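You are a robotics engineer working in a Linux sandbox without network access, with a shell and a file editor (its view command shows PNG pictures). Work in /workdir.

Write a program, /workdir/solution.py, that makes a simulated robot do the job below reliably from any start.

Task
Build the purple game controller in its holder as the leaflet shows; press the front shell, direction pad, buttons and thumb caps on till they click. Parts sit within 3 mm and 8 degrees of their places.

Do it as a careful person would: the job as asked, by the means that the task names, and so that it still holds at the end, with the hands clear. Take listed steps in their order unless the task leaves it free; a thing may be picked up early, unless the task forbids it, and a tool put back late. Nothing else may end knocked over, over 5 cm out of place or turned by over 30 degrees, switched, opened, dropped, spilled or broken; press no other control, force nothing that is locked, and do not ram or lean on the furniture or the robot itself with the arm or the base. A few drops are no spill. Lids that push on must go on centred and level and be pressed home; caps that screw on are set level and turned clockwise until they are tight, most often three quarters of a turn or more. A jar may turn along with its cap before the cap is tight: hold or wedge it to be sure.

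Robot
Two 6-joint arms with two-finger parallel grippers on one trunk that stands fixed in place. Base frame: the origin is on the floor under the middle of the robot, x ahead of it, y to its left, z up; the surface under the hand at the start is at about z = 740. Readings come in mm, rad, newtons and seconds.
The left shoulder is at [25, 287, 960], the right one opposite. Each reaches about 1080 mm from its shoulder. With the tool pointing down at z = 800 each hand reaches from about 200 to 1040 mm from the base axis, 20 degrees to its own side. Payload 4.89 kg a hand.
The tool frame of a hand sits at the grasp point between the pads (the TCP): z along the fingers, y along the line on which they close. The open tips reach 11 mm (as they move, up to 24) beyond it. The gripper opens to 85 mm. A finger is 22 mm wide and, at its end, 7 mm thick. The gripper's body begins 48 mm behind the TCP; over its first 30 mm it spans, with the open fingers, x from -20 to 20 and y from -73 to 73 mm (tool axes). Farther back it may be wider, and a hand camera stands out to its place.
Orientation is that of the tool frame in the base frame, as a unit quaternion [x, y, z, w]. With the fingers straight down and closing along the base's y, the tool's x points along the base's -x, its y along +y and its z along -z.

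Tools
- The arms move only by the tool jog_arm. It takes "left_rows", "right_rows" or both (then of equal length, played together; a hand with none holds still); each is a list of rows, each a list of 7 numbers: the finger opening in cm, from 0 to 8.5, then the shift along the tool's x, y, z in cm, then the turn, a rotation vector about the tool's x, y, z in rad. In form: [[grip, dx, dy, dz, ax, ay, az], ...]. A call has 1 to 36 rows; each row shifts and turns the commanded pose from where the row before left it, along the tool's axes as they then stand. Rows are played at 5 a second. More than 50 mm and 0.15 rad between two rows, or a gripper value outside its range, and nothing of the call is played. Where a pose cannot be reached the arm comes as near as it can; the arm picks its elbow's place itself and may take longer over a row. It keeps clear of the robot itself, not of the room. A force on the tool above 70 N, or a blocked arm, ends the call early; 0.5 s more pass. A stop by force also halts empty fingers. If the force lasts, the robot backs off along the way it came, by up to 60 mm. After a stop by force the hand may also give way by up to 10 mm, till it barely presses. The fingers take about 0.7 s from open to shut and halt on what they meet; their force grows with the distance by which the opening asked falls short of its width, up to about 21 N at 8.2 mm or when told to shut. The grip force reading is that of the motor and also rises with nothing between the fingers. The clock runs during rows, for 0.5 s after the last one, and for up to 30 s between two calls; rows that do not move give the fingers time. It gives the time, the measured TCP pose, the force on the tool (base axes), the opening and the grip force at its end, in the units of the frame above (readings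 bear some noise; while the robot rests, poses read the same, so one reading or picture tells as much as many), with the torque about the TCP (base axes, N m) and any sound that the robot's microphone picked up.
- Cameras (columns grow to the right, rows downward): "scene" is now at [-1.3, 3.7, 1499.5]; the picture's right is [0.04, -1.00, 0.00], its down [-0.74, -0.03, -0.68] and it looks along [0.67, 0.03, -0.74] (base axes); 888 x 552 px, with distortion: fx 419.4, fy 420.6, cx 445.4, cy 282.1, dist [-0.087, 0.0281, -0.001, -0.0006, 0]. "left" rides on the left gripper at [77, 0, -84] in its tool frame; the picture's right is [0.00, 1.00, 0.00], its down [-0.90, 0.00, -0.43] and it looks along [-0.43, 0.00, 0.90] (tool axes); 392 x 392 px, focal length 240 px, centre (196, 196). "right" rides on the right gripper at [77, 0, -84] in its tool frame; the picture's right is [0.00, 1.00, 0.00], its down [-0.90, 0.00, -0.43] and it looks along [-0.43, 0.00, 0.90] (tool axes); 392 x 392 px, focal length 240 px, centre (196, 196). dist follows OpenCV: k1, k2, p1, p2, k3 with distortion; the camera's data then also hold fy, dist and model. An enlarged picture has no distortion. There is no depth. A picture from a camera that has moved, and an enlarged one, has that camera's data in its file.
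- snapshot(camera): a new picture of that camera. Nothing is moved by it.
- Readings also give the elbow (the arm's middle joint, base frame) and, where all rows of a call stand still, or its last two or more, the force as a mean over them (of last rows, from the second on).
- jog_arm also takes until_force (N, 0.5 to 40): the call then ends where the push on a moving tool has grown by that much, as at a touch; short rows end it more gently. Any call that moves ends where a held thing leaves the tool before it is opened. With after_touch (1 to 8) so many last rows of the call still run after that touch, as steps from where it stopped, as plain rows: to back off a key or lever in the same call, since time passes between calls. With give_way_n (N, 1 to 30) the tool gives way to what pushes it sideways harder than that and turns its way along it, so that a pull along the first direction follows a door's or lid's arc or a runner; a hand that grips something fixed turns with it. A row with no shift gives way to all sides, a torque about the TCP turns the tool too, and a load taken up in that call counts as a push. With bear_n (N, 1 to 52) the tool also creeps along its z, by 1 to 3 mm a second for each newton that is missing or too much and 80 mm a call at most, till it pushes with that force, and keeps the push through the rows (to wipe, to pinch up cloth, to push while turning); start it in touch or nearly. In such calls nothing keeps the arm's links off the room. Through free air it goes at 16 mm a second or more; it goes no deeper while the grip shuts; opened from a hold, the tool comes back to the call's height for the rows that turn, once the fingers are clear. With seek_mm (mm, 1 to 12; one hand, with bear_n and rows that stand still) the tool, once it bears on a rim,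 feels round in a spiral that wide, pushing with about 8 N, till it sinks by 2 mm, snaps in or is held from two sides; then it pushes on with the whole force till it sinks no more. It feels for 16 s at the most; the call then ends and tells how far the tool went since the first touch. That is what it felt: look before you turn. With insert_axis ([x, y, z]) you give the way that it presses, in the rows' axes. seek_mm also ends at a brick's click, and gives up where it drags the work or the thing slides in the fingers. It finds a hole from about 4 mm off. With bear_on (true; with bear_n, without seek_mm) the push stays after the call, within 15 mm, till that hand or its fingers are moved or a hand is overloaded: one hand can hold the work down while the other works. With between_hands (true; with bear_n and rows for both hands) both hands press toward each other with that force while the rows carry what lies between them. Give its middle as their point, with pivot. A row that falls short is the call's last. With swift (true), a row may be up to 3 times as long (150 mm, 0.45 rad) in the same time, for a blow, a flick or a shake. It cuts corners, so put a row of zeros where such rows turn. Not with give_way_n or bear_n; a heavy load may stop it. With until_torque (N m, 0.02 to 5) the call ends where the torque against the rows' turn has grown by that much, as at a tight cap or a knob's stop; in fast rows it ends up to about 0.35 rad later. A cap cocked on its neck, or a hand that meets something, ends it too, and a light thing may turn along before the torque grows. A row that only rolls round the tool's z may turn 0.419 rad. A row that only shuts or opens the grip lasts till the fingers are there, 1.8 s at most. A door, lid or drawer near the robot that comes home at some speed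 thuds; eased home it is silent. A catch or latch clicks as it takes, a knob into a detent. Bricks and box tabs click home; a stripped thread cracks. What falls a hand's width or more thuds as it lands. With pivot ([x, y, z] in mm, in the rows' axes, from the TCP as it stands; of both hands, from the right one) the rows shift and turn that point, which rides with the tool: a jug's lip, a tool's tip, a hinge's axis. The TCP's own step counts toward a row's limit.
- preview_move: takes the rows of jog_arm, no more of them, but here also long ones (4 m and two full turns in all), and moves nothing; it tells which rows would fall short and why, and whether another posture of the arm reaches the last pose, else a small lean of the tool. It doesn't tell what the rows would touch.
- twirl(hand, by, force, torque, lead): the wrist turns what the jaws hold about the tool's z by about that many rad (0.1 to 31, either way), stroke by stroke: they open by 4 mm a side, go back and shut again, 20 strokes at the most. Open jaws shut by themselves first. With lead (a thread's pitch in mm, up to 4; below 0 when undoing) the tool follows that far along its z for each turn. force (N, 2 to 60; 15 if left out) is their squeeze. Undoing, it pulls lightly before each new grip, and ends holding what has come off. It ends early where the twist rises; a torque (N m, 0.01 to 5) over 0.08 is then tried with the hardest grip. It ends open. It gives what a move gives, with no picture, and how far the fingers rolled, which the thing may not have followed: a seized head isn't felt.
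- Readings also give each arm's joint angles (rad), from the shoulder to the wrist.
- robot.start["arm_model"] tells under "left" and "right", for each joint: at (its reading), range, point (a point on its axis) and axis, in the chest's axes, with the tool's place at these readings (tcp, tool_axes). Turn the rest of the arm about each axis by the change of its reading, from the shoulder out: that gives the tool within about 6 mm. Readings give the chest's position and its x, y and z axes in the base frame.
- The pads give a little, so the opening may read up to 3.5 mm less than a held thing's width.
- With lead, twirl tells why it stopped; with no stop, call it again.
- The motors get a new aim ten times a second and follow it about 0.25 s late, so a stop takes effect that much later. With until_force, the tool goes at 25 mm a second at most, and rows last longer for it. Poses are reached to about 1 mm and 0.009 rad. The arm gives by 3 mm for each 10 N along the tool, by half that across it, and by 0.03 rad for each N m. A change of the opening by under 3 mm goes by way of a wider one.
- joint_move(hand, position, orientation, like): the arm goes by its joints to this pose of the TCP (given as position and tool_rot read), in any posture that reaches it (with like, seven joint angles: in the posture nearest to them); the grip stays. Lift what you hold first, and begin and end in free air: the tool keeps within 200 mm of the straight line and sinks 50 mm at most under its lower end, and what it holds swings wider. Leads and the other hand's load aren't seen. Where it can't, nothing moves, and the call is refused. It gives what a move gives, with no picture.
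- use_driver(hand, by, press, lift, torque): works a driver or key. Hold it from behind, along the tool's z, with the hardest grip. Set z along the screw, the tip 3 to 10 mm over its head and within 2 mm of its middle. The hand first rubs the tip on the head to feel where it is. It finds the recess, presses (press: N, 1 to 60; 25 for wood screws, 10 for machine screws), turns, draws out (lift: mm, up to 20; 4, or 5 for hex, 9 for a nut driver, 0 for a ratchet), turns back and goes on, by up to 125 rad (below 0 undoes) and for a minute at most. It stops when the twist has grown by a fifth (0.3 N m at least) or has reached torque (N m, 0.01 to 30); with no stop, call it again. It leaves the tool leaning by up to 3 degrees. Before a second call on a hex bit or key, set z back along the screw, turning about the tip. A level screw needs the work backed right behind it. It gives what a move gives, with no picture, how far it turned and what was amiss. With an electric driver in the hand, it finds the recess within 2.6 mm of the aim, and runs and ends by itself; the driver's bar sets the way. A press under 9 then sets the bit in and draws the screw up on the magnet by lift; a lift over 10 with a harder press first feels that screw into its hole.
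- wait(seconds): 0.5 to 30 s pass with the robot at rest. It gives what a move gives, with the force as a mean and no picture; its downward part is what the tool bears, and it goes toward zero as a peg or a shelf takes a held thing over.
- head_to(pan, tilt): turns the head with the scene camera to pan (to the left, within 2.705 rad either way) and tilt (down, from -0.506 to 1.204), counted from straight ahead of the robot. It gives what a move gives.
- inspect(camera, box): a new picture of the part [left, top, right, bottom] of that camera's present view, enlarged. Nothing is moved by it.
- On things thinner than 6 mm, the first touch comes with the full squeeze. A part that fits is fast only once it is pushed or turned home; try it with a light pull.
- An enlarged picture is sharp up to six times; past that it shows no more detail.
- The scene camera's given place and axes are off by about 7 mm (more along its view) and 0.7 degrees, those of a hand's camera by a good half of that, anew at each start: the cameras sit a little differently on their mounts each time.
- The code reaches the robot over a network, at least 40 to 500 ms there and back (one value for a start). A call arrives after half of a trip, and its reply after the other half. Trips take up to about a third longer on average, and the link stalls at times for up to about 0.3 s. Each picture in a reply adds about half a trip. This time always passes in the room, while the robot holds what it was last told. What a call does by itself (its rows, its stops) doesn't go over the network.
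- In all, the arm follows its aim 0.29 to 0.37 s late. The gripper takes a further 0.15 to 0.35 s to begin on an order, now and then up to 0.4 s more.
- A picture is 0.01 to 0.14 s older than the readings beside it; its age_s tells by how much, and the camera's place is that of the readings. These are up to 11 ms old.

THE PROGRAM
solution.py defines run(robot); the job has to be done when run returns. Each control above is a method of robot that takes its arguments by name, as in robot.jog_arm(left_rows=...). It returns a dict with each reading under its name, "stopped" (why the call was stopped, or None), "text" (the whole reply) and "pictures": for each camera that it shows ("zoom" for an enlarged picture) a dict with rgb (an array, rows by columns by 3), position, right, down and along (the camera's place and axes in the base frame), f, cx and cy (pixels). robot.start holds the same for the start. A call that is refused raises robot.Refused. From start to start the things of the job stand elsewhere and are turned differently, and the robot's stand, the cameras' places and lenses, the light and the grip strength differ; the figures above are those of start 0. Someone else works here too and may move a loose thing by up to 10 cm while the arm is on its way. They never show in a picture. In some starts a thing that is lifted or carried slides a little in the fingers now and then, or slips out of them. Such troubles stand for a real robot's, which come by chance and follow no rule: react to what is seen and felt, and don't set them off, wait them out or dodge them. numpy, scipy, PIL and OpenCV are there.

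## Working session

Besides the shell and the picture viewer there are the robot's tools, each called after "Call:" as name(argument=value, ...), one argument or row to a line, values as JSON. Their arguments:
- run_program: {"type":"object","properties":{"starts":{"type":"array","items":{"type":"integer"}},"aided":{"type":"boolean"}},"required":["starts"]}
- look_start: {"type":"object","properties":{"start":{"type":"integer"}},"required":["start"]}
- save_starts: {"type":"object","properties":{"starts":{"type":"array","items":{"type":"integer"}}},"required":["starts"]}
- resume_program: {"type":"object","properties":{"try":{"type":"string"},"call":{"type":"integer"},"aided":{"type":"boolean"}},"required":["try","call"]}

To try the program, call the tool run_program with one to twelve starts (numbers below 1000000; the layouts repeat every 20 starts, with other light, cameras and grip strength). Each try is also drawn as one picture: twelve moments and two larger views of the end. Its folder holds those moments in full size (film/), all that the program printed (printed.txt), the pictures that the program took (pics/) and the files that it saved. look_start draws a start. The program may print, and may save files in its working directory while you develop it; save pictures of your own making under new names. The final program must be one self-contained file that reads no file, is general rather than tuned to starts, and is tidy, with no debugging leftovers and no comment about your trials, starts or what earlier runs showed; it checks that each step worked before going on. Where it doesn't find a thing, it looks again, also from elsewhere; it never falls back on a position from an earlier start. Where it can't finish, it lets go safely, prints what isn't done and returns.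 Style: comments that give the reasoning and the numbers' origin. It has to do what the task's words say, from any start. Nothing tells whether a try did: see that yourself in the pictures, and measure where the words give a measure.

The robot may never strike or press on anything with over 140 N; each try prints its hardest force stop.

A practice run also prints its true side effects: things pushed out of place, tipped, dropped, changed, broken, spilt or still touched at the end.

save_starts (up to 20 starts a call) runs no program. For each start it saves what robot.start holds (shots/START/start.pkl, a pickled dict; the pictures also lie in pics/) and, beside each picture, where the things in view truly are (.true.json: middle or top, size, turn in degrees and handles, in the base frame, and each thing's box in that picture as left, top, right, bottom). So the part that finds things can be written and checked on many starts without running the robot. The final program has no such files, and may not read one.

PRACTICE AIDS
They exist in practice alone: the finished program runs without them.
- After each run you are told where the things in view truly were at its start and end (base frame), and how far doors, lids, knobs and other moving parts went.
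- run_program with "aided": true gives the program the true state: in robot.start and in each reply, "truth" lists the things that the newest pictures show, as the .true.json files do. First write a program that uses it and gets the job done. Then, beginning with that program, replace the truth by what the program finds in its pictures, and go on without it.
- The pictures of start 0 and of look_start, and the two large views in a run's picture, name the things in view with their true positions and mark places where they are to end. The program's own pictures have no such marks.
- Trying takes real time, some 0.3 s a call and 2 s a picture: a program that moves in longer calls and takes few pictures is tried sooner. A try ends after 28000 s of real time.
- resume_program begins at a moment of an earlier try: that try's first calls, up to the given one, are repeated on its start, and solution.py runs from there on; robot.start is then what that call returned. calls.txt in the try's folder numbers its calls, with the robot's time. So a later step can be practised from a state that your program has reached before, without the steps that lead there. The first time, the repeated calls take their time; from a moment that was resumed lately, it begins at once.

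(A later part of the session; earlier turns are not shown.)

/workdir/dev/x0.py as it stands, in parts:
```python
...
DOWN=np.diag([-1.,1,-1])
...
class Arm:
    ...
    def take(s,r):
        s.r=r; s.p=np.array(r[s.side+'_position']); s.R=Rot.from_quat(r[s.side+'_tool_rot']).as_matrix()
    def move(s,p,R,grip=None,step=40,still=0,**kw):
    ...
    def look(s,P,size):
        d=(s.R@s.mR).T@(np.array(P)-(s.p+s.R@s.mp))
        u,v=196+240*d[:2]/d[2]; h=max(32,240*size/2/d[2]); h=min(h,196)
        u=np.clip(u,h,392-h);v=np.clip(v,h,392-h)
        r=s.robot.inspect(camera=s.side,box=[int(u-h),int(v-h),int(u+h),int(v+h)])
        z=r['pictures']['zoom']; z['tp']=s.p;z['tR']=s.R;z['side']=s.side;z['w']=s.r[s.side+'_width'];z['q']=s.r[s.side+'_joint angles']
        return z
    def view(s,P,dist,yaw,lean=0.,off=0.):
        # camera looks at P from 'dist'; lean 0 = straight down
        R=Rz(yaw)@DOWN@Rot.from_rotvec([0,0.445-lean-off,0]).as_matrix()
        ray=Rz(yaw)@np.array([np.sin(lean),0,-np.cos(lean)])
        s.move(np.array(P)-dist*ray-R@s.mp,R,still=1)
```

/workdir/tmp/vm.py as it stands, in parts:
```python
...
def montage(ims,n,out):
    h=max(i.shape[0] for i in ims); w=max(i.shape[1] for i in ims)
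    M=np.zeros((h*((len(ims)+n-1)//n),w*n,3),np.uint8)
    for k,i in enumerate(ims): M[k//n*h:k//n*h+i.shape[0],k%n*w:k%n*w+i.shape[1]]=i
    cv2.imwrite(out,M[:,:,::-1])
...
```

View /workdir/tmp/a.png

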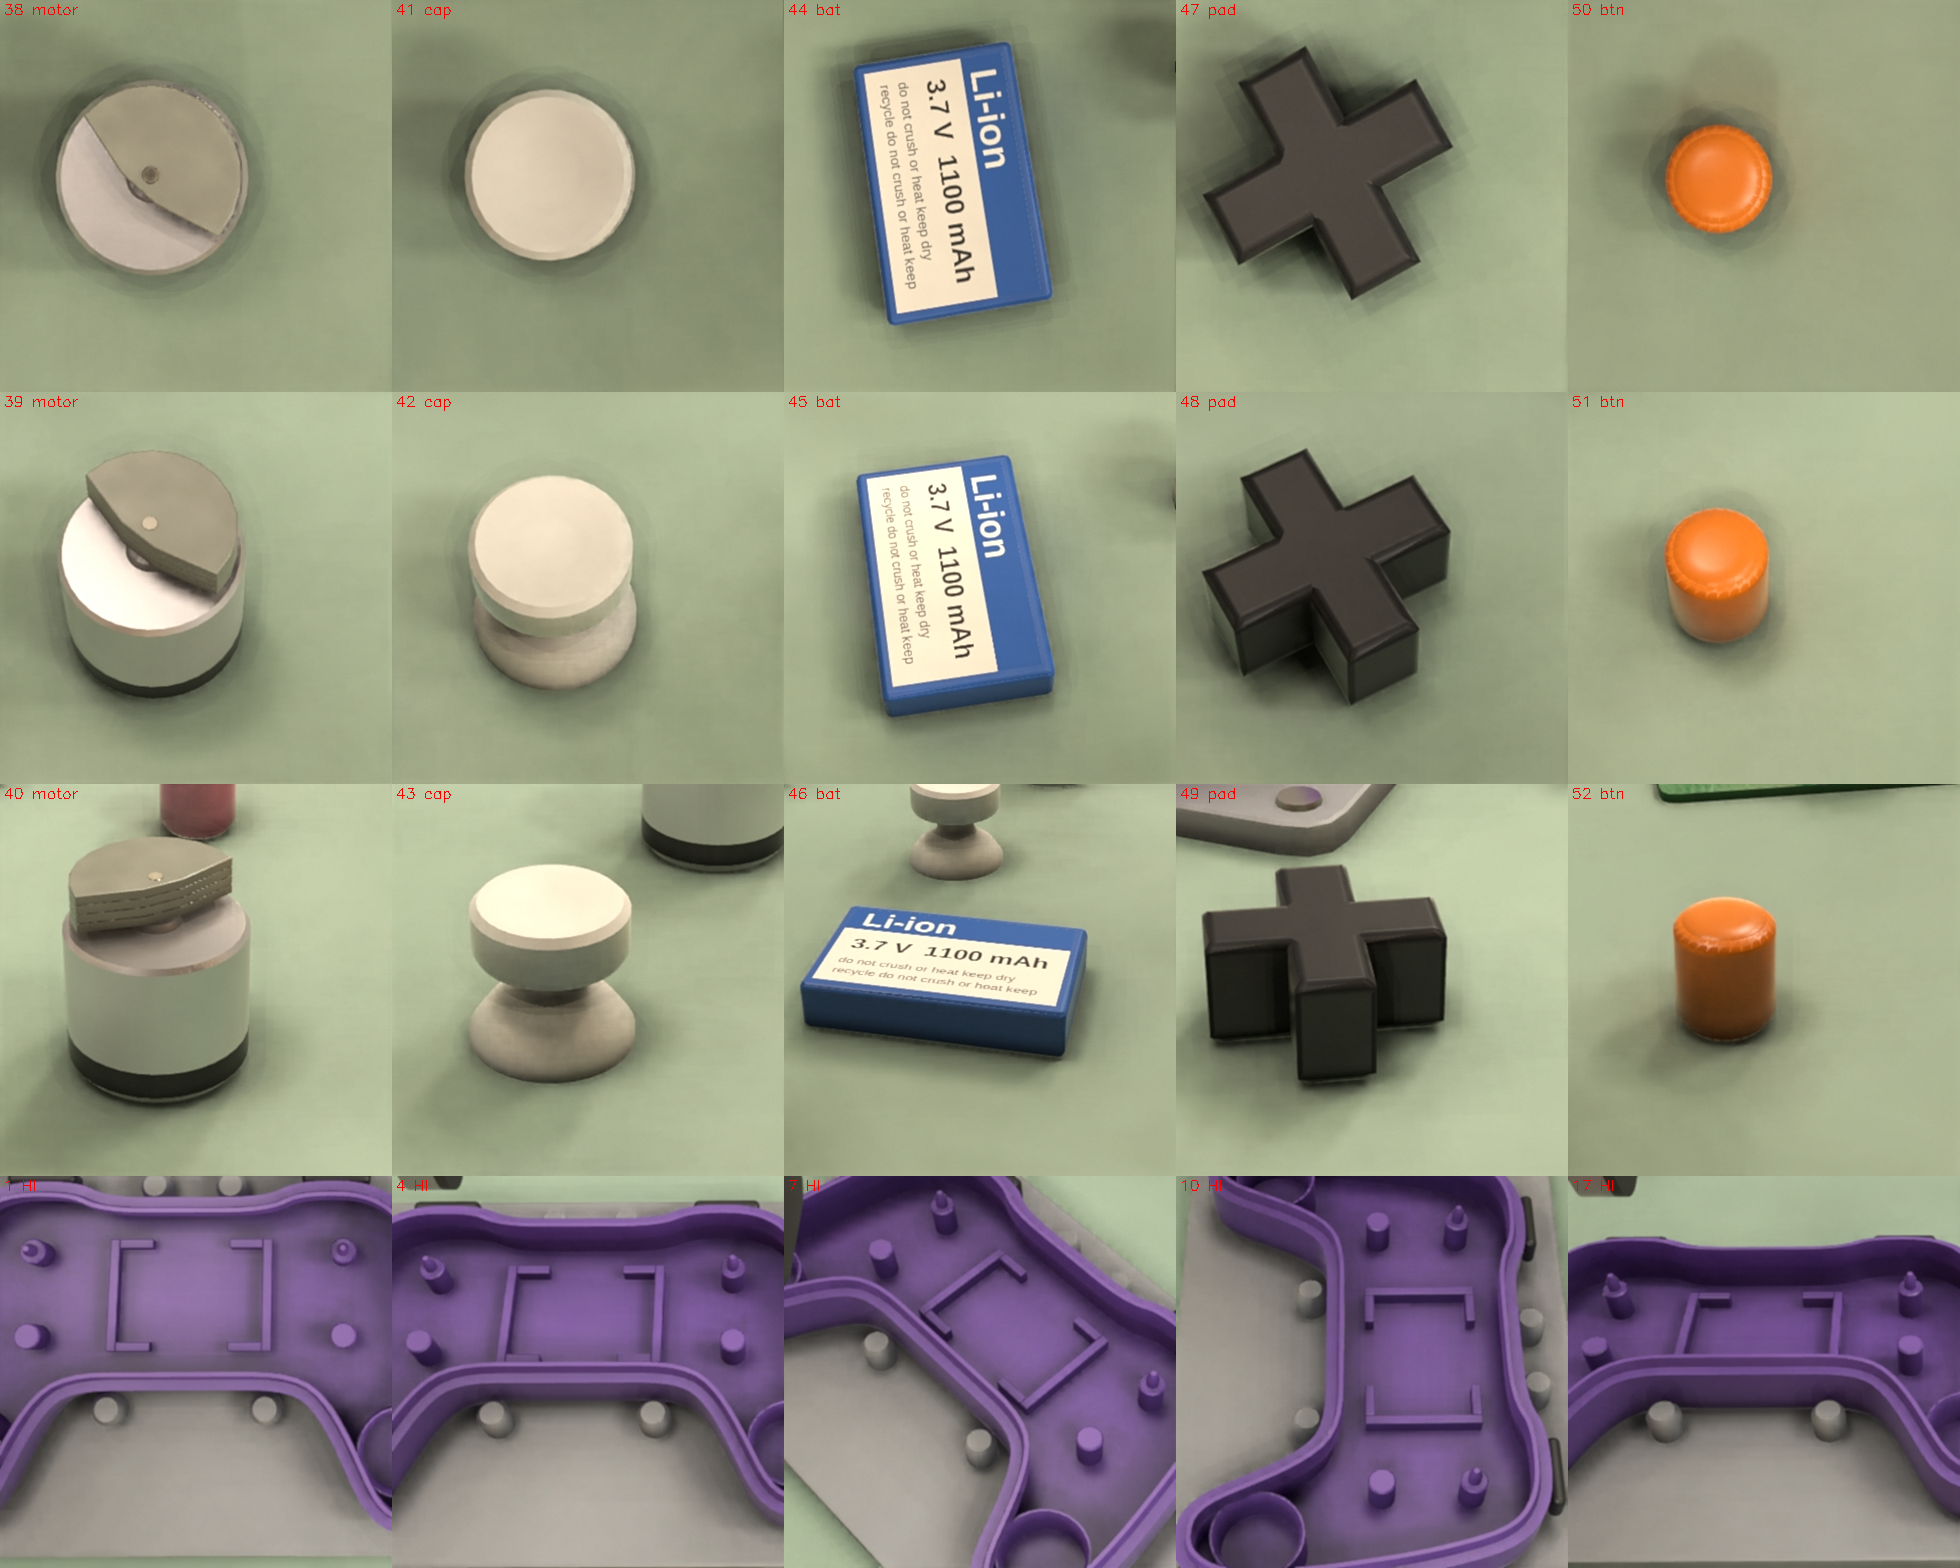

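```bash
cd /workdir; cat > dev/cal0.py <<'E'
import pickle,numpy as np,cv2,sys
sys.path.insert(0,'tmp'); from vm import montage
from scipy.spatial.transform import Rotation as Rot
from scipy.optimize import least_squares
from scipy import ndimage as ndi
np.set_printoptions(suppress=True,precision=3,linewidth=160)
def Rz(a): return Rot.from_rotvec([0,0,a]).as_matrix()
def cam(z,c):
    R=np.column_stack([z['right'],z['down'],z['along']]); R=Rot.from_matrix(R).as_matrix()
    return R@Rot.from_rotvec(c[3:6]).as_matrix(), z['position']+R@c[:3], z['f']*(1+c[6])
def proj(z,c,P):
    R,p,f=cam(z,c); d=(P-p)@R; x=d[...,:2]/d[...,2:]
    if len(c)>7: x=x*(1+c[7]*(x*x).sum(-1,keepdims=True))
    return x*f+[z['cx']-.5,z['cy']-.5]
def ortho(z,c,O,yaw,h,ur,vr,res):
    U,V=np.meshgrid(np.arange(ur[0],ur[1],res),np.arange(vr[1],vr[0],-res))
    P=np.stack([U,V,U*0+h],-1)@Rz(yaw).T+O
    q=proj(z,c,P).astype('f'); return cv2.remap(z['rgb'],q[...,0],q[...,1],cv2.INTER_CUBIC)
def grid(im,ur,vr,res,st=10):
    im=im.copy()
    for u in range(int(np.ceil(ur[0]/st))*st,int(ur[1]),st):
        for v in range(int(np.ceil(vr[0]/st))*st,int(vr[1]),st):
            cv2.drawMarker(im,(round((u-ur[0])/res),round((vr[1]-v)/res)),(255,0,0) if u==0 or v==0 else (255,255,0),0,5,1)
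    return im
if __name__=='__main__':
    V=pickle.load(open('runs/003_start1/views.pkl','rb'))
    c=np.zeros(7);O=np.array([728,-127,740.]);yaw=np.radians(-66)
    obs=[]
    for i in (19,22,25,28,31):
        im=ortho(V[i],c,O,yaw,16,(-95,95),(-65,65),.25)
        m=(im[...,2].astype(int)-im[...,1]>14)
        holes=ndi.binary_fill_holes(m)&~m
        n,l,st,ce=cv2.connectedComponentsWithStats(holes.astype('u1'))
        print(i,[(round(-95+x*.25,1),round(65-y*.25,1),round(float(np.sqrt(s[4]/np.pi)*.25),1)) for (x,y),s in sorted(zip(ce[1:].tolist(),st[1:].tolist())) if s[4]>900])
    for z in V[::5]:
        R=np.column_stack([z['right'],z['down'],z['along']]); print(z['side'],z['tR'].T@(z['position']-z['tp']),Rot.from_matrix(z['tR'].T@R).as_rotvec())
E
python3 dev/cal0.py
```

```text
19 [(-44.2, 29.3, 10.8), (-18.7, 12.6, 10.6), (3.6, 35.6, 5.4), (26.2, 12.9, 10.6), (39.2, 30.1, 5.3), (51.3, 42.4, 5.3), (51.5, 18.0, 5.4), (63.6, 30.3, 5.3)]
22 [(-44.5, 28.0, 10.1), (-19.0, 11.1, 10.2), (3.5, 34.5, 4.8), (25.9, 11.5, 10.1), (39.3, 29.1, 4.6), (51.5, 41.4, 4.6), (51.7, 16.9, 4.8), (63.8, 29.3, 4.6)]
25 [(-53.0, 26.5, 9.9), (-27.3, 9.5, 10.2), (-5.1, 32.6, 5.1), (17.6, 9.8, 10.5), (30.7, 27.0, 5.2), (42.9, 39.3, 5.3), (43.1, 14.8, 5.4), (55.2, 27.1, 5.3)]
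28 [(-47.7, 31.7, 8.3), (-21.8, 13.5, 8.6), (24.1, 14.1, 8.7)]
31 [(-42.9, 20.0, 10.8), (-17.4, 3.2, 10.5), (5.1, 26.3, 5.3), (27.6, 3.4, 10.3), (41.0, 20.7, 5.0), (53.2, 32.9, 5.0), (53.4, 8.5, 5.0), (65.6, 20.8, 4.8)]
right [ 76.337   0.5   -84.13 ] [-0.35  -0.35   1.542]
right [ 76.032   0.268 -83.852] [-0.348 -0.348  1.542]
right [ 76.406  -0.562 -83.945] [-0.348 -0.348  1.544]
right [ 77.274   0.672 -83.97 ] [-0.348 -0.349  1.543]
right [ 76.034   0.7   -84.478] [-0.349 -0.348  1.543]
right [ 76.308  -0.382 -84.042] [-0.347 -0.35   1.543]
right [ 76.332   0.083 -83.684] [-0.349 -0.349  1.542]
right [ 76.635  -0.7   -83.808] [-0.35  -0.35   1.543]
left [ 77.797   0.953 -85.547] [-0.349 -0.349  1.543]
left [ 76.43    1.939 -85.032] [-0.347 -0.348  1.544]
left [ 76.518   1.781 -84.898] [-0.35  -0.348  1.545]
```

```bash
cd /workdir; cat > dev/cal1.py <<'E'
from cal0 import *
def edges(img,q,n,L,w=None,pol=1):
    s=np.arange(-L,L+.01,.5)
    X=(q[:,None]+s[None,:,None]*n[:,None]).astype('f')
    pr=cv2.remap(img.astype('f'),X[...,0],X[...,1],cv2.INTER_CUBIC,borderValue=np.nan)
    g=ndi.gaussian_filter1d(pr,1.5,axis=1,order=1)
    g=np.linalg.norm(g,axis=2) if w is None else pol*(g@w)
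    ok=((X>2)&(X<np.array(img.shape[1::-1])-3)).all((1,2))
    g=np.nan_to_num(g); k=g[:,1:-1].argmax(1)+1; i=np.arange(len(q))
    a,b,c=g[i,k-1],g[i,k],g[i,k+1]
    d=s[k]+.25*(a-c)/np.minimum(a-2*b+c,-1e-6)
    ok&=(b>=a)&(b>=c)
    return q+d[:,None]*n,b*ok
def circle(c,r,z,n=40):
    a=np.arange(n)*2*np.pi/n
    return np.c_[c[0]+r*np.cos(a),c[1]+r*np.sin(a),np.full(n,z)],np.c_[np.cos(a),np.sin(a),0*a]
def cross(c,L,w,z):
    P=[];N=[]
    for k in range(4):
        R=Rz(k*np.pi/2)
        for t in np.linspace(-.7,.7,4): P.append(R@[L,t*w,z]);N.append(R@[1,0,0])
        for t in np.linspace(.15,.85,4):
            for s in (1,-1): P.append(R@[w+t*(L-w),s*w,z]);N.append(R@[0,s,0])
    return np.array(P)+[c[0],c[1],0],np.array(N)
def normals(z,c,P,N):
    T=np.cross([0,0,1],N); q=proj(z,c,P); t=proj(z,c,P+.1*T)-q; n=np.c_[t[:,1],-t[:,0]]; n/=np.linalg.norm(n,axis=1)[:,None]
    n*=np.sign(((proj(z,c,P+.1*N)-q)*n).sum(1))[:,None]; return q,n
def model(g):
    su,sv,sr,wv,br,fu,fv,fd,du,dv,dl,dw=g
    parts=[circle((s*su,sv),sr,0) for s in(1,-1)]+[circle(x,br,0) for x in [(0,wv),(fu-fd,fv),(fu+fd,fv),(fu,fv+fd),(fu,fv-fd)]]+[cross((du,dv),dl,dw,0)]
    return np.vstack([p[0] for p in parts]),np.vstack([p[1] for p in parts])
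def calib(Vs,O,yaw,nc=6,g0=None):
    x=np.r_[np.zeros(8),O,yaw,[22.5,12,11.5,35,6.2,47.5,29.5,12.2,-48,29.5,14.5,5] if g0 is None else g0]
    def pts(x):
        P,N=model(x[12:]); return P@Rz(x[11]).T+x[8:11],N@Rz(x[11]).T
    x0=x.copy(); wt=np.zeros(len(x)); wt[13]=100; wt[nc:8]=1e5; wt[:3]=.02; wt[3:6]=10
    for it,Lmm in enumerate([7,5,3,2,1.2,.8,.6,.6]):
        P,N=pts(x); obs=[]
        wt[14:]=wt[12]=(100 if it<4 or g0 is not None else 0)
        for z in Vs:
            q,n=normals(z,x[:8],P,N); sc=z['f']/np.linalg.norm(z['position']-O)
            e,b=edges(z['rgb'],q,n,max(2.5,Lmm*sc),np.array([.3,0,.7]))
            ray=P-cam(z,x[:8])[1]; ray/=np.linalg.norm(ray,axis=1)[:,None]
            ok=(b>5)&(((ray*N).sum(1)<0.0)|(it<2))
            obs.append((z,ok,e[ok],n[ok],sc))
        def res(x):
            P,_=pts(x); return np.concatenate([((proj(z,x[:8],P[ok])-e)*n).sum(1)/sc for z,ok,e,n,sc in obs]+[(x-x0)*wt])
        r=least_squares(res,x,loss='soft_l1',f_scale=Lmm/8,x_scale='jac'); x=r.x
    print('cam',x[:3],x[3:8]*1000,'pose',x[8:11],np.degrees(x[11]),'\ngeo',x[12:],'mad',np.median(abs(r.fun)))
    k=0;o=[]
    for z,ok,e,n,sc in obs:
        f=r.fun[k:k+len(e)];k+=len(e)
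        if len(e)>9: o.append(np.linalg.lstsq(n,f)[0].round(2).tolist())
    print(o)
    return x
if __name__=='__main__':
    V=pickle.load(open('runs/003_start1/views.pkl','rb'))
    for nc in (6,7,8): x=calib(V[19:34],np.array([728,-127,756.]),np.radians(-66),nc)
E
python3 dev/cal1.py
```

```text
cam [ 0.333 -3.436 -6.103] [10.665  2.338  0.822  0.    -0.   ] pose [ 723.17  -129.468  755.526] -65.54583508372966 
geo [ 22.919  12.     11.373  35.401   6.29   48.846  29.454  12.453 -48.883  29.451  14.264   4.821] mad 0.08548697986586296
[[-0.25, -0.02], [0.11, -0.01], [0.12, 0.04], [0.09, -0.08], [0.01, 0.01], [0.02, -0.01], [-0.05, -0.11], [-0.0, 0.17], [-0.01, 0.06], [-0.07, -0.13], [-0.03, 0.11], [0.03, 0.12], [-0.01, -0.12], [-0.0, 0.17], [0.04, 0.15]]
cam [ 0.362 -3.439 -6.455] [10.63   2.22   0.829  1.34  -0.   ] pose [ 723.171 -129.468  755.528] -65.5477846722927 
geo [ 22.922  12.     11.374  35.402   6.291  48.85   29.456  12.454 -48.886  29.456  14.27    4.826] mad 0.08535342990253501
[[-0.26, -0.02], [0.11, -0.01], [0.12, 0.04], [0.09, -0.08], [0.01, 0.0], [0.02, -0.01], [-0.05, -0.11], [-0.0, 0.17], [-0.01, 0.06], [-0.07, -0.12], [-0.02, 0.11], [0.03, 0.12], [-0.01, -0.12], [-0.0, 0.17], [0.04, 0.15]]
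cam [ 0.341 -3.431 -6.209] [10.684  2.307  0.757  0.789 -9.148] pose [ 723.17  -129.471  755.523] -65.54164538132599 
geo [ 22.915  12.     11.372  35.399   6.292  48.847  29.457  12.456 -48.885  29.454  14.271   4.824] mad 0.08474142897858084
[[-0.26, -0.02], [0.11, -0.01], [0.12, 0.04], [0.09, -0.08], [0.01, 0.01], [0.02, -0.01], [-0.05, -0.11], [-0.0, 0.17], [-0.01, 0.06], [-0.07, -0.13], [-0.02, 0.11], [0.03, 0.12], [-0.01, -0.12], [0.0, 0.17], [0.04, 0.15]]
```

```bash
cd /workdir; cat dev/x0.py - > solution.py <<'E'
def run(robot):
    R=Arm(robot,'right');L=Arm(robot,'left'); out=[]
    L.move([450,550,1050],DOWN)
    def shot(a,tag,P,size):
        z=a.look(P,size); z['tag']=tag; out.append(z)
    def wait(t=.5):
        R.take(robot.wait(seconds=t)); print('  wait',R.r['clock'],(R.p-R.cp).round(2),Rot.from_matrix(R.R@R.cR.T).as_rotvec().round(4),R.r['right_force'],R.r['right_torque'])
    H=np.array([648,100,760.]); F=np.array([728,-127,754.])
    for yaw,lean,off,d in [(0,0,.2,260),(1.57,.45,0,240),(0.4,.7,0,240),(-1.57,.45,0,240)]:
        R.view(F,d,yaw,lean,off); wait(1); shot(R,'F',F+[20,8,0],140)
    for yaw,lean,off,d in [(-1.57,.45,0,240),(0,0,.2,260),(0,.6,0,240),(1.57,.45,0,240),(2.3,.3,.15,260)]:
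        R.view(H,d,yaw,lean,off); wait(1); shot(R,'H',H,215)
        shot(R,'Hl',H+[0,42,0],115); shot(R,'Hr',H+[0,-42,0],115)
    T=np.array([420,-150,800.])
    R.move(T+[0,0,100],DOWN)
    for k in range(4): wait()
    for d in ([0,0,0],[20,20,10],[0,0,0]):
        R.move(T+d,DOWN,0); wait(); wait()
        for k in range(4):
            R.move(R.cp+(T+d-R.p),DOWN); print('   to goal',(R.p-T-d).round(2))
    for k in range(8):
        R.move(R.cp+np.array([.3,.3,.3])*(1 if k<4 else -1),DOWN); print('   at',(R.p-T).round(2))
    for w in (0,12,20,28,45,60,85):
        R.move(T-[0,0,25],DOWN,w,still=5)
        shot(R,'fing',R.p-[0,0,15],50+w)
        r=R.move(T-[0,0,55],DOWN,step=1.5,until_force=4); print(r['text'][:150].replace('\n','|'))
        print('touch',w,R.p,r['right_force']); wait(); print(R.p)
        R.cp=R.p.copy()
        R.move(T-[0,0,25],DOWN)
    pickle.dump(out,open('views.pkl','wb'))
E
```

```text
(no output)
```

Call:
run_program(
  starts=[1],
)

```text
start 1: the program ran to its end; ended at 129 s after 107 calls; force stops 0; side effects: none; picture: runs/004_start1/film.png
truly, at the start (base frame, mm): rumble motor middle [784.0, 183.0, 752.0], turned 102.0 degrees; rumble motor middle [498.0, 208.0, 752.0], turned -131.0 degrees; battery pack middle [481.0, 315.0, 744.0], turned -171.0 degrees; stick board middle [447.0, 76.0, 750.0], turned -150.0 degrees; purple front shell middle [728.0, -127.0, 748.0], turned -66.0 degrees; white thumb cap middle [724.0, 256.0, 749.0], turned -95.0 degrees; white thumb cap middle [501.0, 265.0, 749.0], turned -54.0 degrees; direction pad middle [570.0, 235.0, 747.0], turned 118.0 degrees; orange face button middle [455.0, 172.0, 747.0], turned -62.0 degrees; teal face button middle [512.0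, -1.0, 747.0], turned -14.0 degrees; pink face button middle [515.0, 149.0, 747.0], turned -110.0 degrees; yellow face button middle [555.0, 54.0, 747.0], turned -87.0 degrees; white face button middle [556.0, 147.0, 747.0], turned -72.0 degrees; shaft cover middle [645.0, 455.0, 764.0], turned -90.0 degrees; dust washer middle [581.0, 455.0, 761.0], turned -90.0 degrees; board rest middle [569.0, -100.0, 747.0], turned -90.0 degrees
truly, at the end (base frame, mm): rumble motor middle [784.0, 183.0, 752.0], turned 102.0 degrees; rumble motor middle [498.0, 208.0, 752.0], turned -131.0 degrees; battery pack middle [481.0, 315.0, 744.0], turned -171.0 degrees; stick board middle [447.0, 76.0, 750.0], turned -150.0 degrees; purple front shell middle [728.0, -127.0, 748.0], turned -66.0 degrees; white thumb cap middle [724.0, 256.0, 749.0], turned -95.0 degrees; white thumb cap middle [501.0, 265.0, 749.0], turned -54.0 degrees; direction pad middle [570.0, 235.0, 747.0], turned 118.0 degrees; orange face button middle [455.0, 172.0, 747.0], turned -62.0 degrees; teal face button middle [512.0, -1.0, 747.0], turned -14.0 degrees; pink face button middle [515.0, 149.0, 747.0], turned -110.0 degrees; yellow face button middle [555.0, 54.0, 747.0], turned -87.0 degrees; white face button middle [556.0, 147.0, 747.0], turned -72.0 degrees; board rest middle [569.0, -100.0, 747.0], turned -90.0 degrees; dust washer middle [581.0, 455.0, 761.0], turned -90.0 degrees; purple back shell middle [648.0, 100.0, 755.0], turned -90.0 degrees
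 [ 420. -150.  775.] err [-0.5  0.5  0. ] [ 0.004 -0.004  0.004] [-0.8, 0.3, 0.7] 27.8 None []
move right 108.1 [ 420. -150.  775.] err [-0.4  0.6 -0.1] [ 0.004 -0.004  0.004] [0.7, 0.1, -0.2] 44.9 None []
move right 110.9 [ 420. -150.  745.] err [-0.5  0.4 16.8] [ 0.002 -0.004  0.004] [0.0, -0.2, 0.8] 45.3 stopped in row 11 (right hand): the force on the tool changed by as much as was asked; the commanded pose now lies on the row's line, as far along as the tool got []
clock: 110.9|left_position: [449.8, 551.7, 1049.2]|left_tool_rot: [0.0, 1.0, 0.0, 0.0]|left_force: [-0.1, 0.2, 0.0]|left_torque: [-0.04, -0.02, 0.01]|
touch 45 [ 419.5 -149.6  761.8] [0.0, -0.2, 0.8]
  wait 112.0 [-0.5  0.4 16.8] [ 0.002 -0.004  0.004] [-0.4, 0.4, 0.9] [-0.02, -0.01, 0.0]
[ 419.5 -149.6  761.8]
move right 112.9 [ 420. -150.  775.] err [-0.6  0.4  0.5] [ 0.004 -0.004  0.004] [0.7, -0.6, 0.0] 44.8 None []
move right 115.2 [ 420. -150.  775.] err [-0.5  0.4  0.5] [ 0.004 -0.004  0.004] [0.5, 0.3, 0.8] 59.9 None []
move right 118.7 [ 420. -150.  745.] err [ 0.7  0.2 14. ] [ 0.002 -0.004  0.004] [0.2, 0.4, 0.8] 59.9 stopped in row 14 (right hand): the force on the tool changed by as much as was asked; the commanded pose now lies on the row's line, as far along as the tool got []
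clock: 118.7|left_position: [449.8, 551.7, 1049.2]|left_tool_rot: [0.0, 1.0, 0.0, 0.0]|left_force: [0.3, 0.5, -0.5]|left_torque: [0.02, 0.0, 0.01]|lef
touch 60 [ 420.7 -149.8  759. ] [0.2, 0.4, 0.8]
  wait 119.7 [ 0.6  0.2 14. ] [ 0.004 -0.004  0.004] [-0.2, 0.9, 1.1] [0.0, -0.01, -0.04]
[ 420.6 -149.8  759. ]
move right 120.6 [ 420. -150.  775.] err [-0.6  0.4 -0.4] [ 0.004 -0.006  0.004] [-0.2, 0.1, 1.0] 59.9 None []
move right 122.9 [ 420. -150.  775.] err [-0.6  0.3 -0.4] [ 0.004 -0.004  0.004] [-0.6, -0.1, 0.5] 84.7 None []
move right 127.4 [ 420. -150.  745.] err [0.3 0.3 6. ] [ 0.002 -0.004  0.004] [-0.1, -0.1, 0.4] 85.5 stopped in row 19 (right hand): the force on the tool changed by as much as was asked; the commanded pose now lies on the row's line, as far along as the tool got []
clock: 127.4|left_position: [449.8, 551.7, 1049.2]|left_tool_rot: [0.0, 1.0, 0.0, 0.0]|left_force: [0.0, 1.2, 0.6]|left_torque: [0.01, -0.01, -0.03]|l
touch 85 [ 420.3 -149.7  751. ] [-0.1, -0.1, 0.4]
  wait 128.4 [0.3 0.3 6. ] [ 0.002 -0.004  0.004] [0.1, -0.3, 0.2] [-0.02, 0.04, 0.0]
[ 420.3 -149.7  751. ]
move right 129.3 [ 420. -150.  775.] err [-0.8  1.1 -0.1] [ 0.004 -0.006  0.004] [0.2, -0.2, 0.1] 84.9 None []
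```

```bash
cd /workdir; head -62 runs/004*/printed.txt | sed 's/ None \[\]//; s/  */ /g' | cut -c1-120; grep touch runs/004*/printed.txt | grep -v move
```

```text
move left 1.7 [ 450. 550. 1050.] err [-0.2 1.5 -0.7] [-0.002 -0.004 0. ] [-0.3, 0.2, -0.5] 85.2
move right 3.6 [ 781.6 -127.4 913.8] err [ 0. -0.45 0.09] [-0.004 -0.0005 0.0005] [-0.1, -0.6, 0.0] 85.1
 wait 5.2 [ 0. -0.55 0.39] [-0.004 -0.0025 0.0005] [0.6, 0.0, 1.0] [-0.01, -0.03, -0.01]
move right 8.6 [ 728.3 -154.7 886.3] err [ 0.27 -0.53 -0.19] [-0.0036 -0.0014 -0.0006] [-0.2, 0.3, 0.7] 85.1
 wait 10.1 [ 0.17 -0.53 0.11] [-0.0036 -0.0014 -0.002 ] [0.1, 0.3, 0.3] [0.01, 0.01, 0.0]
move right 12.9 [ 673.3 -150.5 875.3] err [-0.1 -0.49 -0.43] [-0.0015 -0.0051 -0.0005] [1.1, -0.3, 0.3] 85.1
 wait 14.5 [-0.1 -0.49 -0.53] [-0.0002 -0.0029 0.0017] [-0.7, -0.4, -0.2] [0.0, 0.01, 0.03]
move right 18.5 [727.6 -99.3 886.3] err [-0.93 0.23 -1.09] [-0.0007 0.0028 0.0006] [0.4, -0.5, -0.8] 85.1
 wait 20.0 [-0.83 0.23 -0.99] [-0.0007 0.0028 0.0006] [-0.4, 0.4, -0.2] [-0.01, 0.0, 0.01]
move right 22.4 [647.6 127.7 892.3] err [-1.23 -1.47 -0.79] [-0.0021 0.0042 0.002 ] [0.3, -0.2, -0.2] 85.1
 wait 24.0 [-1.23 -1.57 -0.79] [0.0008 0.0014 0.002 ] [0.5, 0.1, -0.2] [0.01, 0.05, -0.01]
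move right 27.6 [701.6 99.6 919.8] err [-0.9 -0.45 -1.01] [ 0.004 0.0037 -0.0005] [0.8, 0.1, -0.5] 85.1
 wait 29.1 [-0.9 -0.45 -0.81] [ 0.004 0.0037 -0.0005] [-0.1, 0.4, 1.0] [0.04, 0.0, -0.03]
move right 30.9 [600.9 99.6 886.7] err [-0.17 -1.35 0.23] [-0.004 -0.0031 -0.0003] [0.7, -0.5, -0.3] 85.1
 wait 32.5 [-0.27 -1.25 0.03] [-0.004 -0.0012 -0.0003] [0.8, -0.2, -0.1] [-0.05, 0.01, 0.04]
move right 36.0 [648.3 72.3 892.3] err [-0.53 -0.53 -0.89] [ 0.0021 -0.0014 0.0008] [0.3, -1.1, 0.4] 85.1
 wait 37.6 [-0.43 -0.63 -1.09] [ 0.0021 -0.0014 -0.002 ] [-0.1, 0.3, -0.7] [-0.06, -0.01, -0.03]
move right 40.0 [648.3 100.1 924.6] err [-1.24 -0.95 0.03] [ 0.0034 -0.0021 0.0011] [0.2, -0.1, 0.4] 85.1
 wait 41.5 [-1.34 -0.95 0.13] [ 0.0034 -0.0021 0.0011] [0.7, -0.8, 0.0] [0.0, 0.0, 0.01]
move right 46.1 [ 420. -150. 900.] err [ 0.5 -2.7 -0.3] [0. 0. 0.002] [0.4, 0.3, 0.6] 85.1
 wait 47.1 [ 0.6 -2.6 -0.2] [ 0. -0.002 0.004] [0.0, 0.0, -0.3] [0.0, -0.02, 0.0]
 wait 48.2 [ 0.6 -2.6 -0.2] [ 0. -0.002 0.004] [0.1, 0.3, -0.2] [-0.03, 0.03, -0.05]
 wait 49.3 [ 0.6 -2.6 -0.2] [ 0. -0.002 0.004] [0.3, 0.6, 0.4] [-0.03, 0.0, -0.03]
 wait 50.3 [ 0.6 -2.6 -0.2] [ 0. -0.002 0.004] [0.2, 0.1, 0.1] [0.0, -0.04, -0.01]
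move right 52.3 [ 420. -150. 800.] err [ 1. -1.3 -0.4] [ 0.002 -0.004 0.004] [0.0, 0.2, 0.5] 0.0
 wait 53.3 [ 0.9 -1.3 -0.3] [ 0.002 -0.004 0.004] [-0.2, 0.3, -0.3] [-0.01, 0.01, 0.02]
 wait 54.4 [ 0.9 -1.3 -0.4] [ 0.002 -0.004 0.004] [0.7, -0.3, 0.6] [0.0, 0.0, 0.0]
move right 55.3 [ 419.1 -148.7 800.4] err [ 0.6 -1.9 -0.7] [ 0.002 -0.004 0.004] [-0.4, 0.3, 0.4] 0.0
 to goal [-0.3 -0.6 -0.3]
move right 56.2 [ 419.4 -148.1 800.7] err [ 0.3 -1.4 -1.1] [ 0.002 -0.004 0.004] [-0.5, -0.4, 0.7] 0.0
 to goal [-0.3 0.5 -0.4]
move right 57.1 [ 419.7 -148.6 801.1] err [ 0.2 -0.9 -0.5] [ 0.002 -0.004 0.004] [0.5, 0.0, 0.2] 0.0
 to goal [-0.1 0.5 0.6]
move right 58.0 [ 419.8 -149.1 800.5] err [ 0.1 -1.6 0. ] [ 0.002 -0.004 0.004] [0.0, 0.4, -0.1] 0.0
 to goal [-0.1 -0.7 0.5]
move right 58.9 [ 440. -130. 810.] err [-1.4 -1.1 0.9] [ 0.002 -0.002 0.002] [0.4, 0.9, -0.2] 0.0
 wait 59.9 [-1.6 -1.3 0.8] [ 0.002 -0.004 0.002] [-0.5, 0.0, 0.8] [0.0, 0.04, 0.0]
 wait 61.0 [-1.6 -1.3 0.8] [ 0.002 -0.004 0.002] [0.5, -0.6, -0.2] [0.03, 0.02, -0.01]
move right 61.9 [ 441.6 -128.7 809.2] err [-1.1 -1.2 0.7] [ 0.002 -0.002 0.004] [0.3, 0.7, -0.5] 0.0
 to goal [ 0.5 0.1 -0.1]
move right 62.9 [ 441.1 -128.8 809.3] err [-0.7 -1.2 0.5] [ 0.002 -0.004 0.004] [-0.4, 0.0, 0.4] 0.0
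 to goal [ 0.4 0. -0.2]
move right 63.8 [ 440.7 -128.8 809.5] err [-0.3 -1.2 0.3] [ 0.002 -0.004 0.004] [0.6, -0.3, 0.2] 0.0
 to goal [ 0.4 0. -0.2]
move right 64.7 [ 440.3 -128.8 809.7] err [ 0.1 -1.2 0.1] [ 0.002 -0.004 0.004] [0.3, -0.6, 0.5] 0.0
 to goal [ 0.4 0. -0.2]
move right 65.6 [ 420. -150. 800.] err [ 0.7 -0.8 -0.9] [ 0.004 -0.004 0.004] [-0.1, 0.1, 0.0] 0.0
 wait 66.7 [ 0.7 -0.6 -0.9] [ 0.002 -0.004 0.004] [0.4, 0.3, 0.3] [0.01, 0.03, 0.01]
 wait 67.7 [ 0.7 -0.6 -0.9] [ 0.002 -0.004 0.004] [-1.0, -0.1, 0.2] [-0.01, -0.02, -0.01]
move right 68.7 [ 419.3 -149.4 800.9] err [ 0.4 -1.4 -0.5] [ 0.002 -0.004 0.004] [-0.6, -0.1, -0.2] 0.0
 to goal [-0.3 -0.8 0.4]
move right 69.5 [ 419.6 -148.6 800.5] err [ 0.2 -2.2 -0.2] [ 0.002 -0.004 0.004] [0.2, -0.6, 1.2] 0.0
 to goal [-0.2 -0.8 0.3]
move right 70.4 [ 419.8 -147.8 800.2] err [ 0.7 -1.9 -0.1] [ 0.002 -0.002 0.004] [0.4, -0.8, -0.5] 0.0
 to goal [0.5 0.3 0.1]
move right 71.3 [ 419.3 -148.1 800.1] err [ 0.3 -1.5 -0.1] [ 0.002 -0.004 0.004] [-0.2, -0.2, -0.2] 0.0
 to goal [-0.4 0.4 0. ]
move right 72.2 [ 419.6 -147.8 800.4] err [ 0. -1.8 -0.4] [ 0.002 -0.004 0.004] [0.0, 0.4, -0.2] 0.0
 at [-0.4 0.4 0. ]
move right 73.1 [ 419.9 -147.5 800.7] err [-0.3 -2.1 -0.7] [ 0.002 -0.004 0.004] [0.6, -0.1, -0.3] 0.0
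 at [-0.4 0.4 0. ]
move right 74.0 [ 420.2 -147.2 801. ] err [ 0.4 -1.4 -0.6] [ 0.002 -0.002 0.004] [0.2, 0.1, -0.4] 0.0
touch 0 [ 420.  -151.3  763.9] [0.8, 0.1, 0.5]
touch 12 [ 420.3 -150.3  764.4] [0.1, -0.6, 0.8]
touch 20 [ 420.  -149.5  764.1] [0.9, -0.1, 0.3]
touch 28 [ 420.7 -149.8  763.6] [-0.1, 0.1, 0.4]
touch 45 [ 419.5 -149.6  761.8] [0.0, -0.2, 0.8]
touch 60 [ 420.7 -149.8  759. ] [0.2, 0.4, 0.8]
touch 85 [ 420.3 -149.7  751. ] [-0.1, -0.1, 0.4]
```

```bash
cd /workdir; cat > dev/cal2.py <<'E'
from cal1 import *
for run in ('003','004'):
    V=pickle.load(open(f'runs/{run}_start1/views.pkl','rb'))
    for side in ('right','left'):
        W=[z for z in V if z['side']==side]
        if not W: continue
        Rc=[cam(z,np.zeros(7))[0] for z in W]
        M=Rot.from_matrix([z['tR'].T@R for z,R in zip(W,Rc)]); m=M.mean(); print(m.as_matrix(),(m.inv()*M).as_rotvec().std(0)*1000)
        A=np.vstack([np.c_[R@m.as_matrix().T,np.eye(3)] for R in Rc]); b=np.concatenate([z['position']-z['tp'] for z in W])
        x=np.linalg.lstsq(A,b)[0]; print(run,side,x,(A@x-b).reshape(-1,3).std(0))
x=calib(V[:4],np.array([728,-127,756.]),np.radians(-66),6)
x=calib(V[:4],np.array([728,-127,756.]),np.radians(-66),6,[23,6.6,11.4,30.05,6.3,49,24.1,12.5,-49,24.1,14.3,4.85])
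montage([z['rgb'][::-1,::-1] for z in V[-7::2]],4,'tmp/a.png')
E
python3 dev/cal2.py; grep ' at ' runs/004*/printed.txt
```

```text
[[-0.    -0.903 -0.43 ]
 [ 1.    -0.    -0.   ]
 [ 0.    -0.43   0.903]] [1.006 0.827 0.662]
003 right [ 76.773   0.026 -84.397   0.619   0.326  -0.412] [0.149 0.167 0.156]
[[-0.    -0.903 -0.43 ]
 [ 1.    -0.    -0.   ]
 [ 0.    -0.43   0.903]] [0.614 1.069 0.98 ]
003 left [ 76.738   0.151 -84.832   0.23    1.544   0.043] [0.07  0.145 0.107]
[[-0.001 -0.903 -0.43 ]
 [ 1.    -0.    -0.001]
 [ 0.    -0.43   0.903]] [0.911 0.842 1.003]
004 right [ 76.806   0.052 -84.385   0.651   0.36   -0.35 ] [0.221 0.101 0.121]
cam [ -0.255  -2.549 -10.43 ] [11.18   4.627 -0.11   0.     0.   ] pose [ 723.165 -129.542  756.971] -65.46398475160476 
geo [ 23.203  12.     11.501  35.684   6.333  49.441  29.66   12.609 -49.451  29.645  14.44    4.861] mad 0.03173359789835385
[[-0.0, -0.0], [-0.03, -0.01], [0.05, -0.01], [-0.01, 0.02]]
cam [-0.603 -1.66  -7.694] [16.269  6.117 -0.064  0.     0.   ] pose [ 728.082 -127.308  756.158] -65.42812426172718 
geo [ 23.     6.6   11.4   30.05   6.3   49.    24.1   12.5  -49.    24.1   14.3    4.85] mad 0.045125539663154086
[[-0.01, -0.04], [-0.05, 0.05], [0.03, -0.04], [0.03, 0.04]]
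   at [-0.4  0.4  0. ]
   at [-0.4  0.4  0. ]
   at [0.6 1.4 0.4]
   at [0.3 1.5 1.1]
   at [0.3 1.5 1. ]
   at [0.3 1.5 1.1]
   at [-0.4  0.6  1.1]
   at [-0.3  0.4  0.1]
```

View /workdir/tmp/a.png

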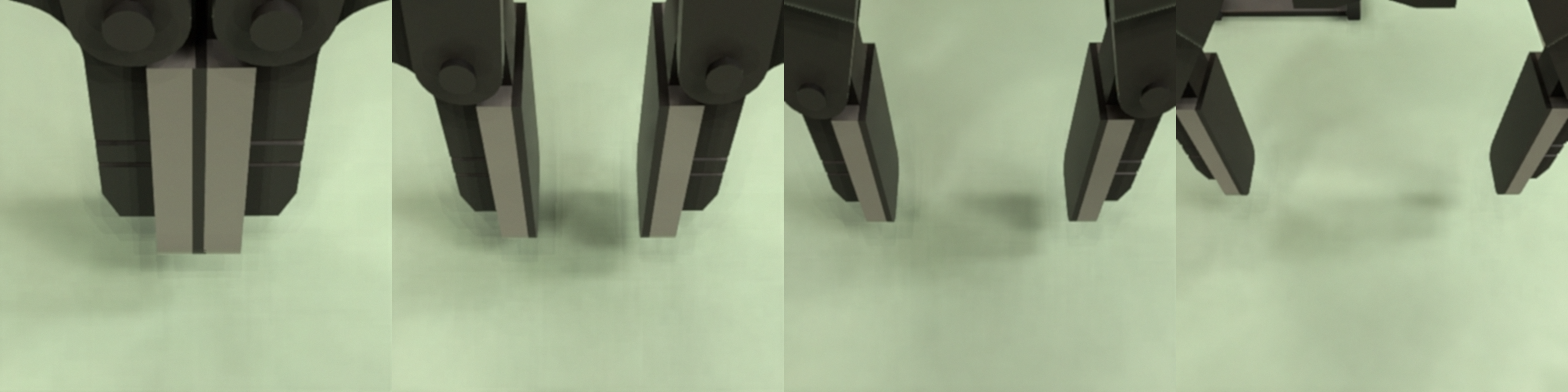

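```bash
cd /workdir; cat > dev/cal3.py <<'E'
from cal1 import *
V3=pickle.load(open('runs/003_start1/views.pkl','rb'));V4=pickle.load(open('runs/004_start1/views.pkl','rb'))
if __name__=='__main__':
    x=calib(V3[19:34]+V4[:4],np.array([728,-127,756.]),np.radians(-66),6)
    x=calib(V3[19:34]+V4[:4],np.array([728,-127,756.]),np.radians(-66),6,[23,6.6,11.4,30.1,6.3,49,24.1,12.5,-49,24.1,14.3,4.83])
    np.save('dev/c1.npy',x); c=x[:8]
    O=np.array([648,100,740.]);yaw=-np.pi/2
    ur,vr=(-105,105),(-65,68)
    ims=[grid(ortho(V4[7],c,O,yaw,26,ur,vr,.22),ur,vr,.22),grid(ortho(V3[19],c,x[8:11],x[11],-10,ur,vr,.22),ur,vr,.22)]
    ur,vr=(-62,62),(-39,39)
    ims+=[grid(ortho(V3[34],c,np.array([447,76,740.]),np.radians(-150),1.6,ur,vr,.13),ur,vr,.13)]
    ur,vr=(-62,62),(-23,55)
    ims+=[grid(ortho(V3[1],c,O,yaw,14,ur,vr,.13),ur,vr,.13)]
    montage(ims,2,'tmp/a.png')
E
python3 dev/cal3.py
```

```text
cam [ 0.161 -3.189 -6.954] [11.094  3.072  1.109  0.    -0.   ] pose [ 723.174 -129.471  755.768] -65.55655017224503 
geo [ 22.976  12.     11.399  35.467   6.301  48.967  29.499  12.486 -48.999  29.484  14.299   4.823] mad 0.08009432912618891
[[-0.3, -0.0], [0.07, 0.01], [0.07, 0.07], [0.07, -0.11], [-0.01, -0.04], [-0.0, -0.04], [-0.05, -0.16], [-0.01, 0.13], [-0.01, 0.01], [-0.1, -0.09], [-0.06, 0.14], [0.02, 0.16], [-0.03, -0.16], [-0.02, 0.14], [0.01, 0.11], [0.05, -0.03], [-0.1, 0.19], [0.1, -0.05], [0.05, 0.06]]
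cam [ 0.184 -3.248 -7.106] [10.768  2.972  1.064  0.     0.   ] pose [ 728.086 -127.236  755.809] -65.54476674419455 
geo [ 23.     6.6   11.4   30.1    6.3   49.    24.1   12.5  -49.    24.1   14.3    4.83] mad 0.08117043075791675
[[-0.3, 0.0], [0.08, 0.01], [0.07, 0.08], [0.07, -0.12], [0.0, -0.05], [-0.0, -0.04], [-0.05, -0.16], [-0.0, 0.12], [-0.01, 0.01], [-0.1, -0.08], [-0.06, 0.14], [0.02, 0.16], [-0.03, -0.16], [-0.01, 0.14], [0.01, 0.11], [0.05, -0.03], [-0.1, 0.19], [0.1, -0.05], [0.05, 0.06]]
```

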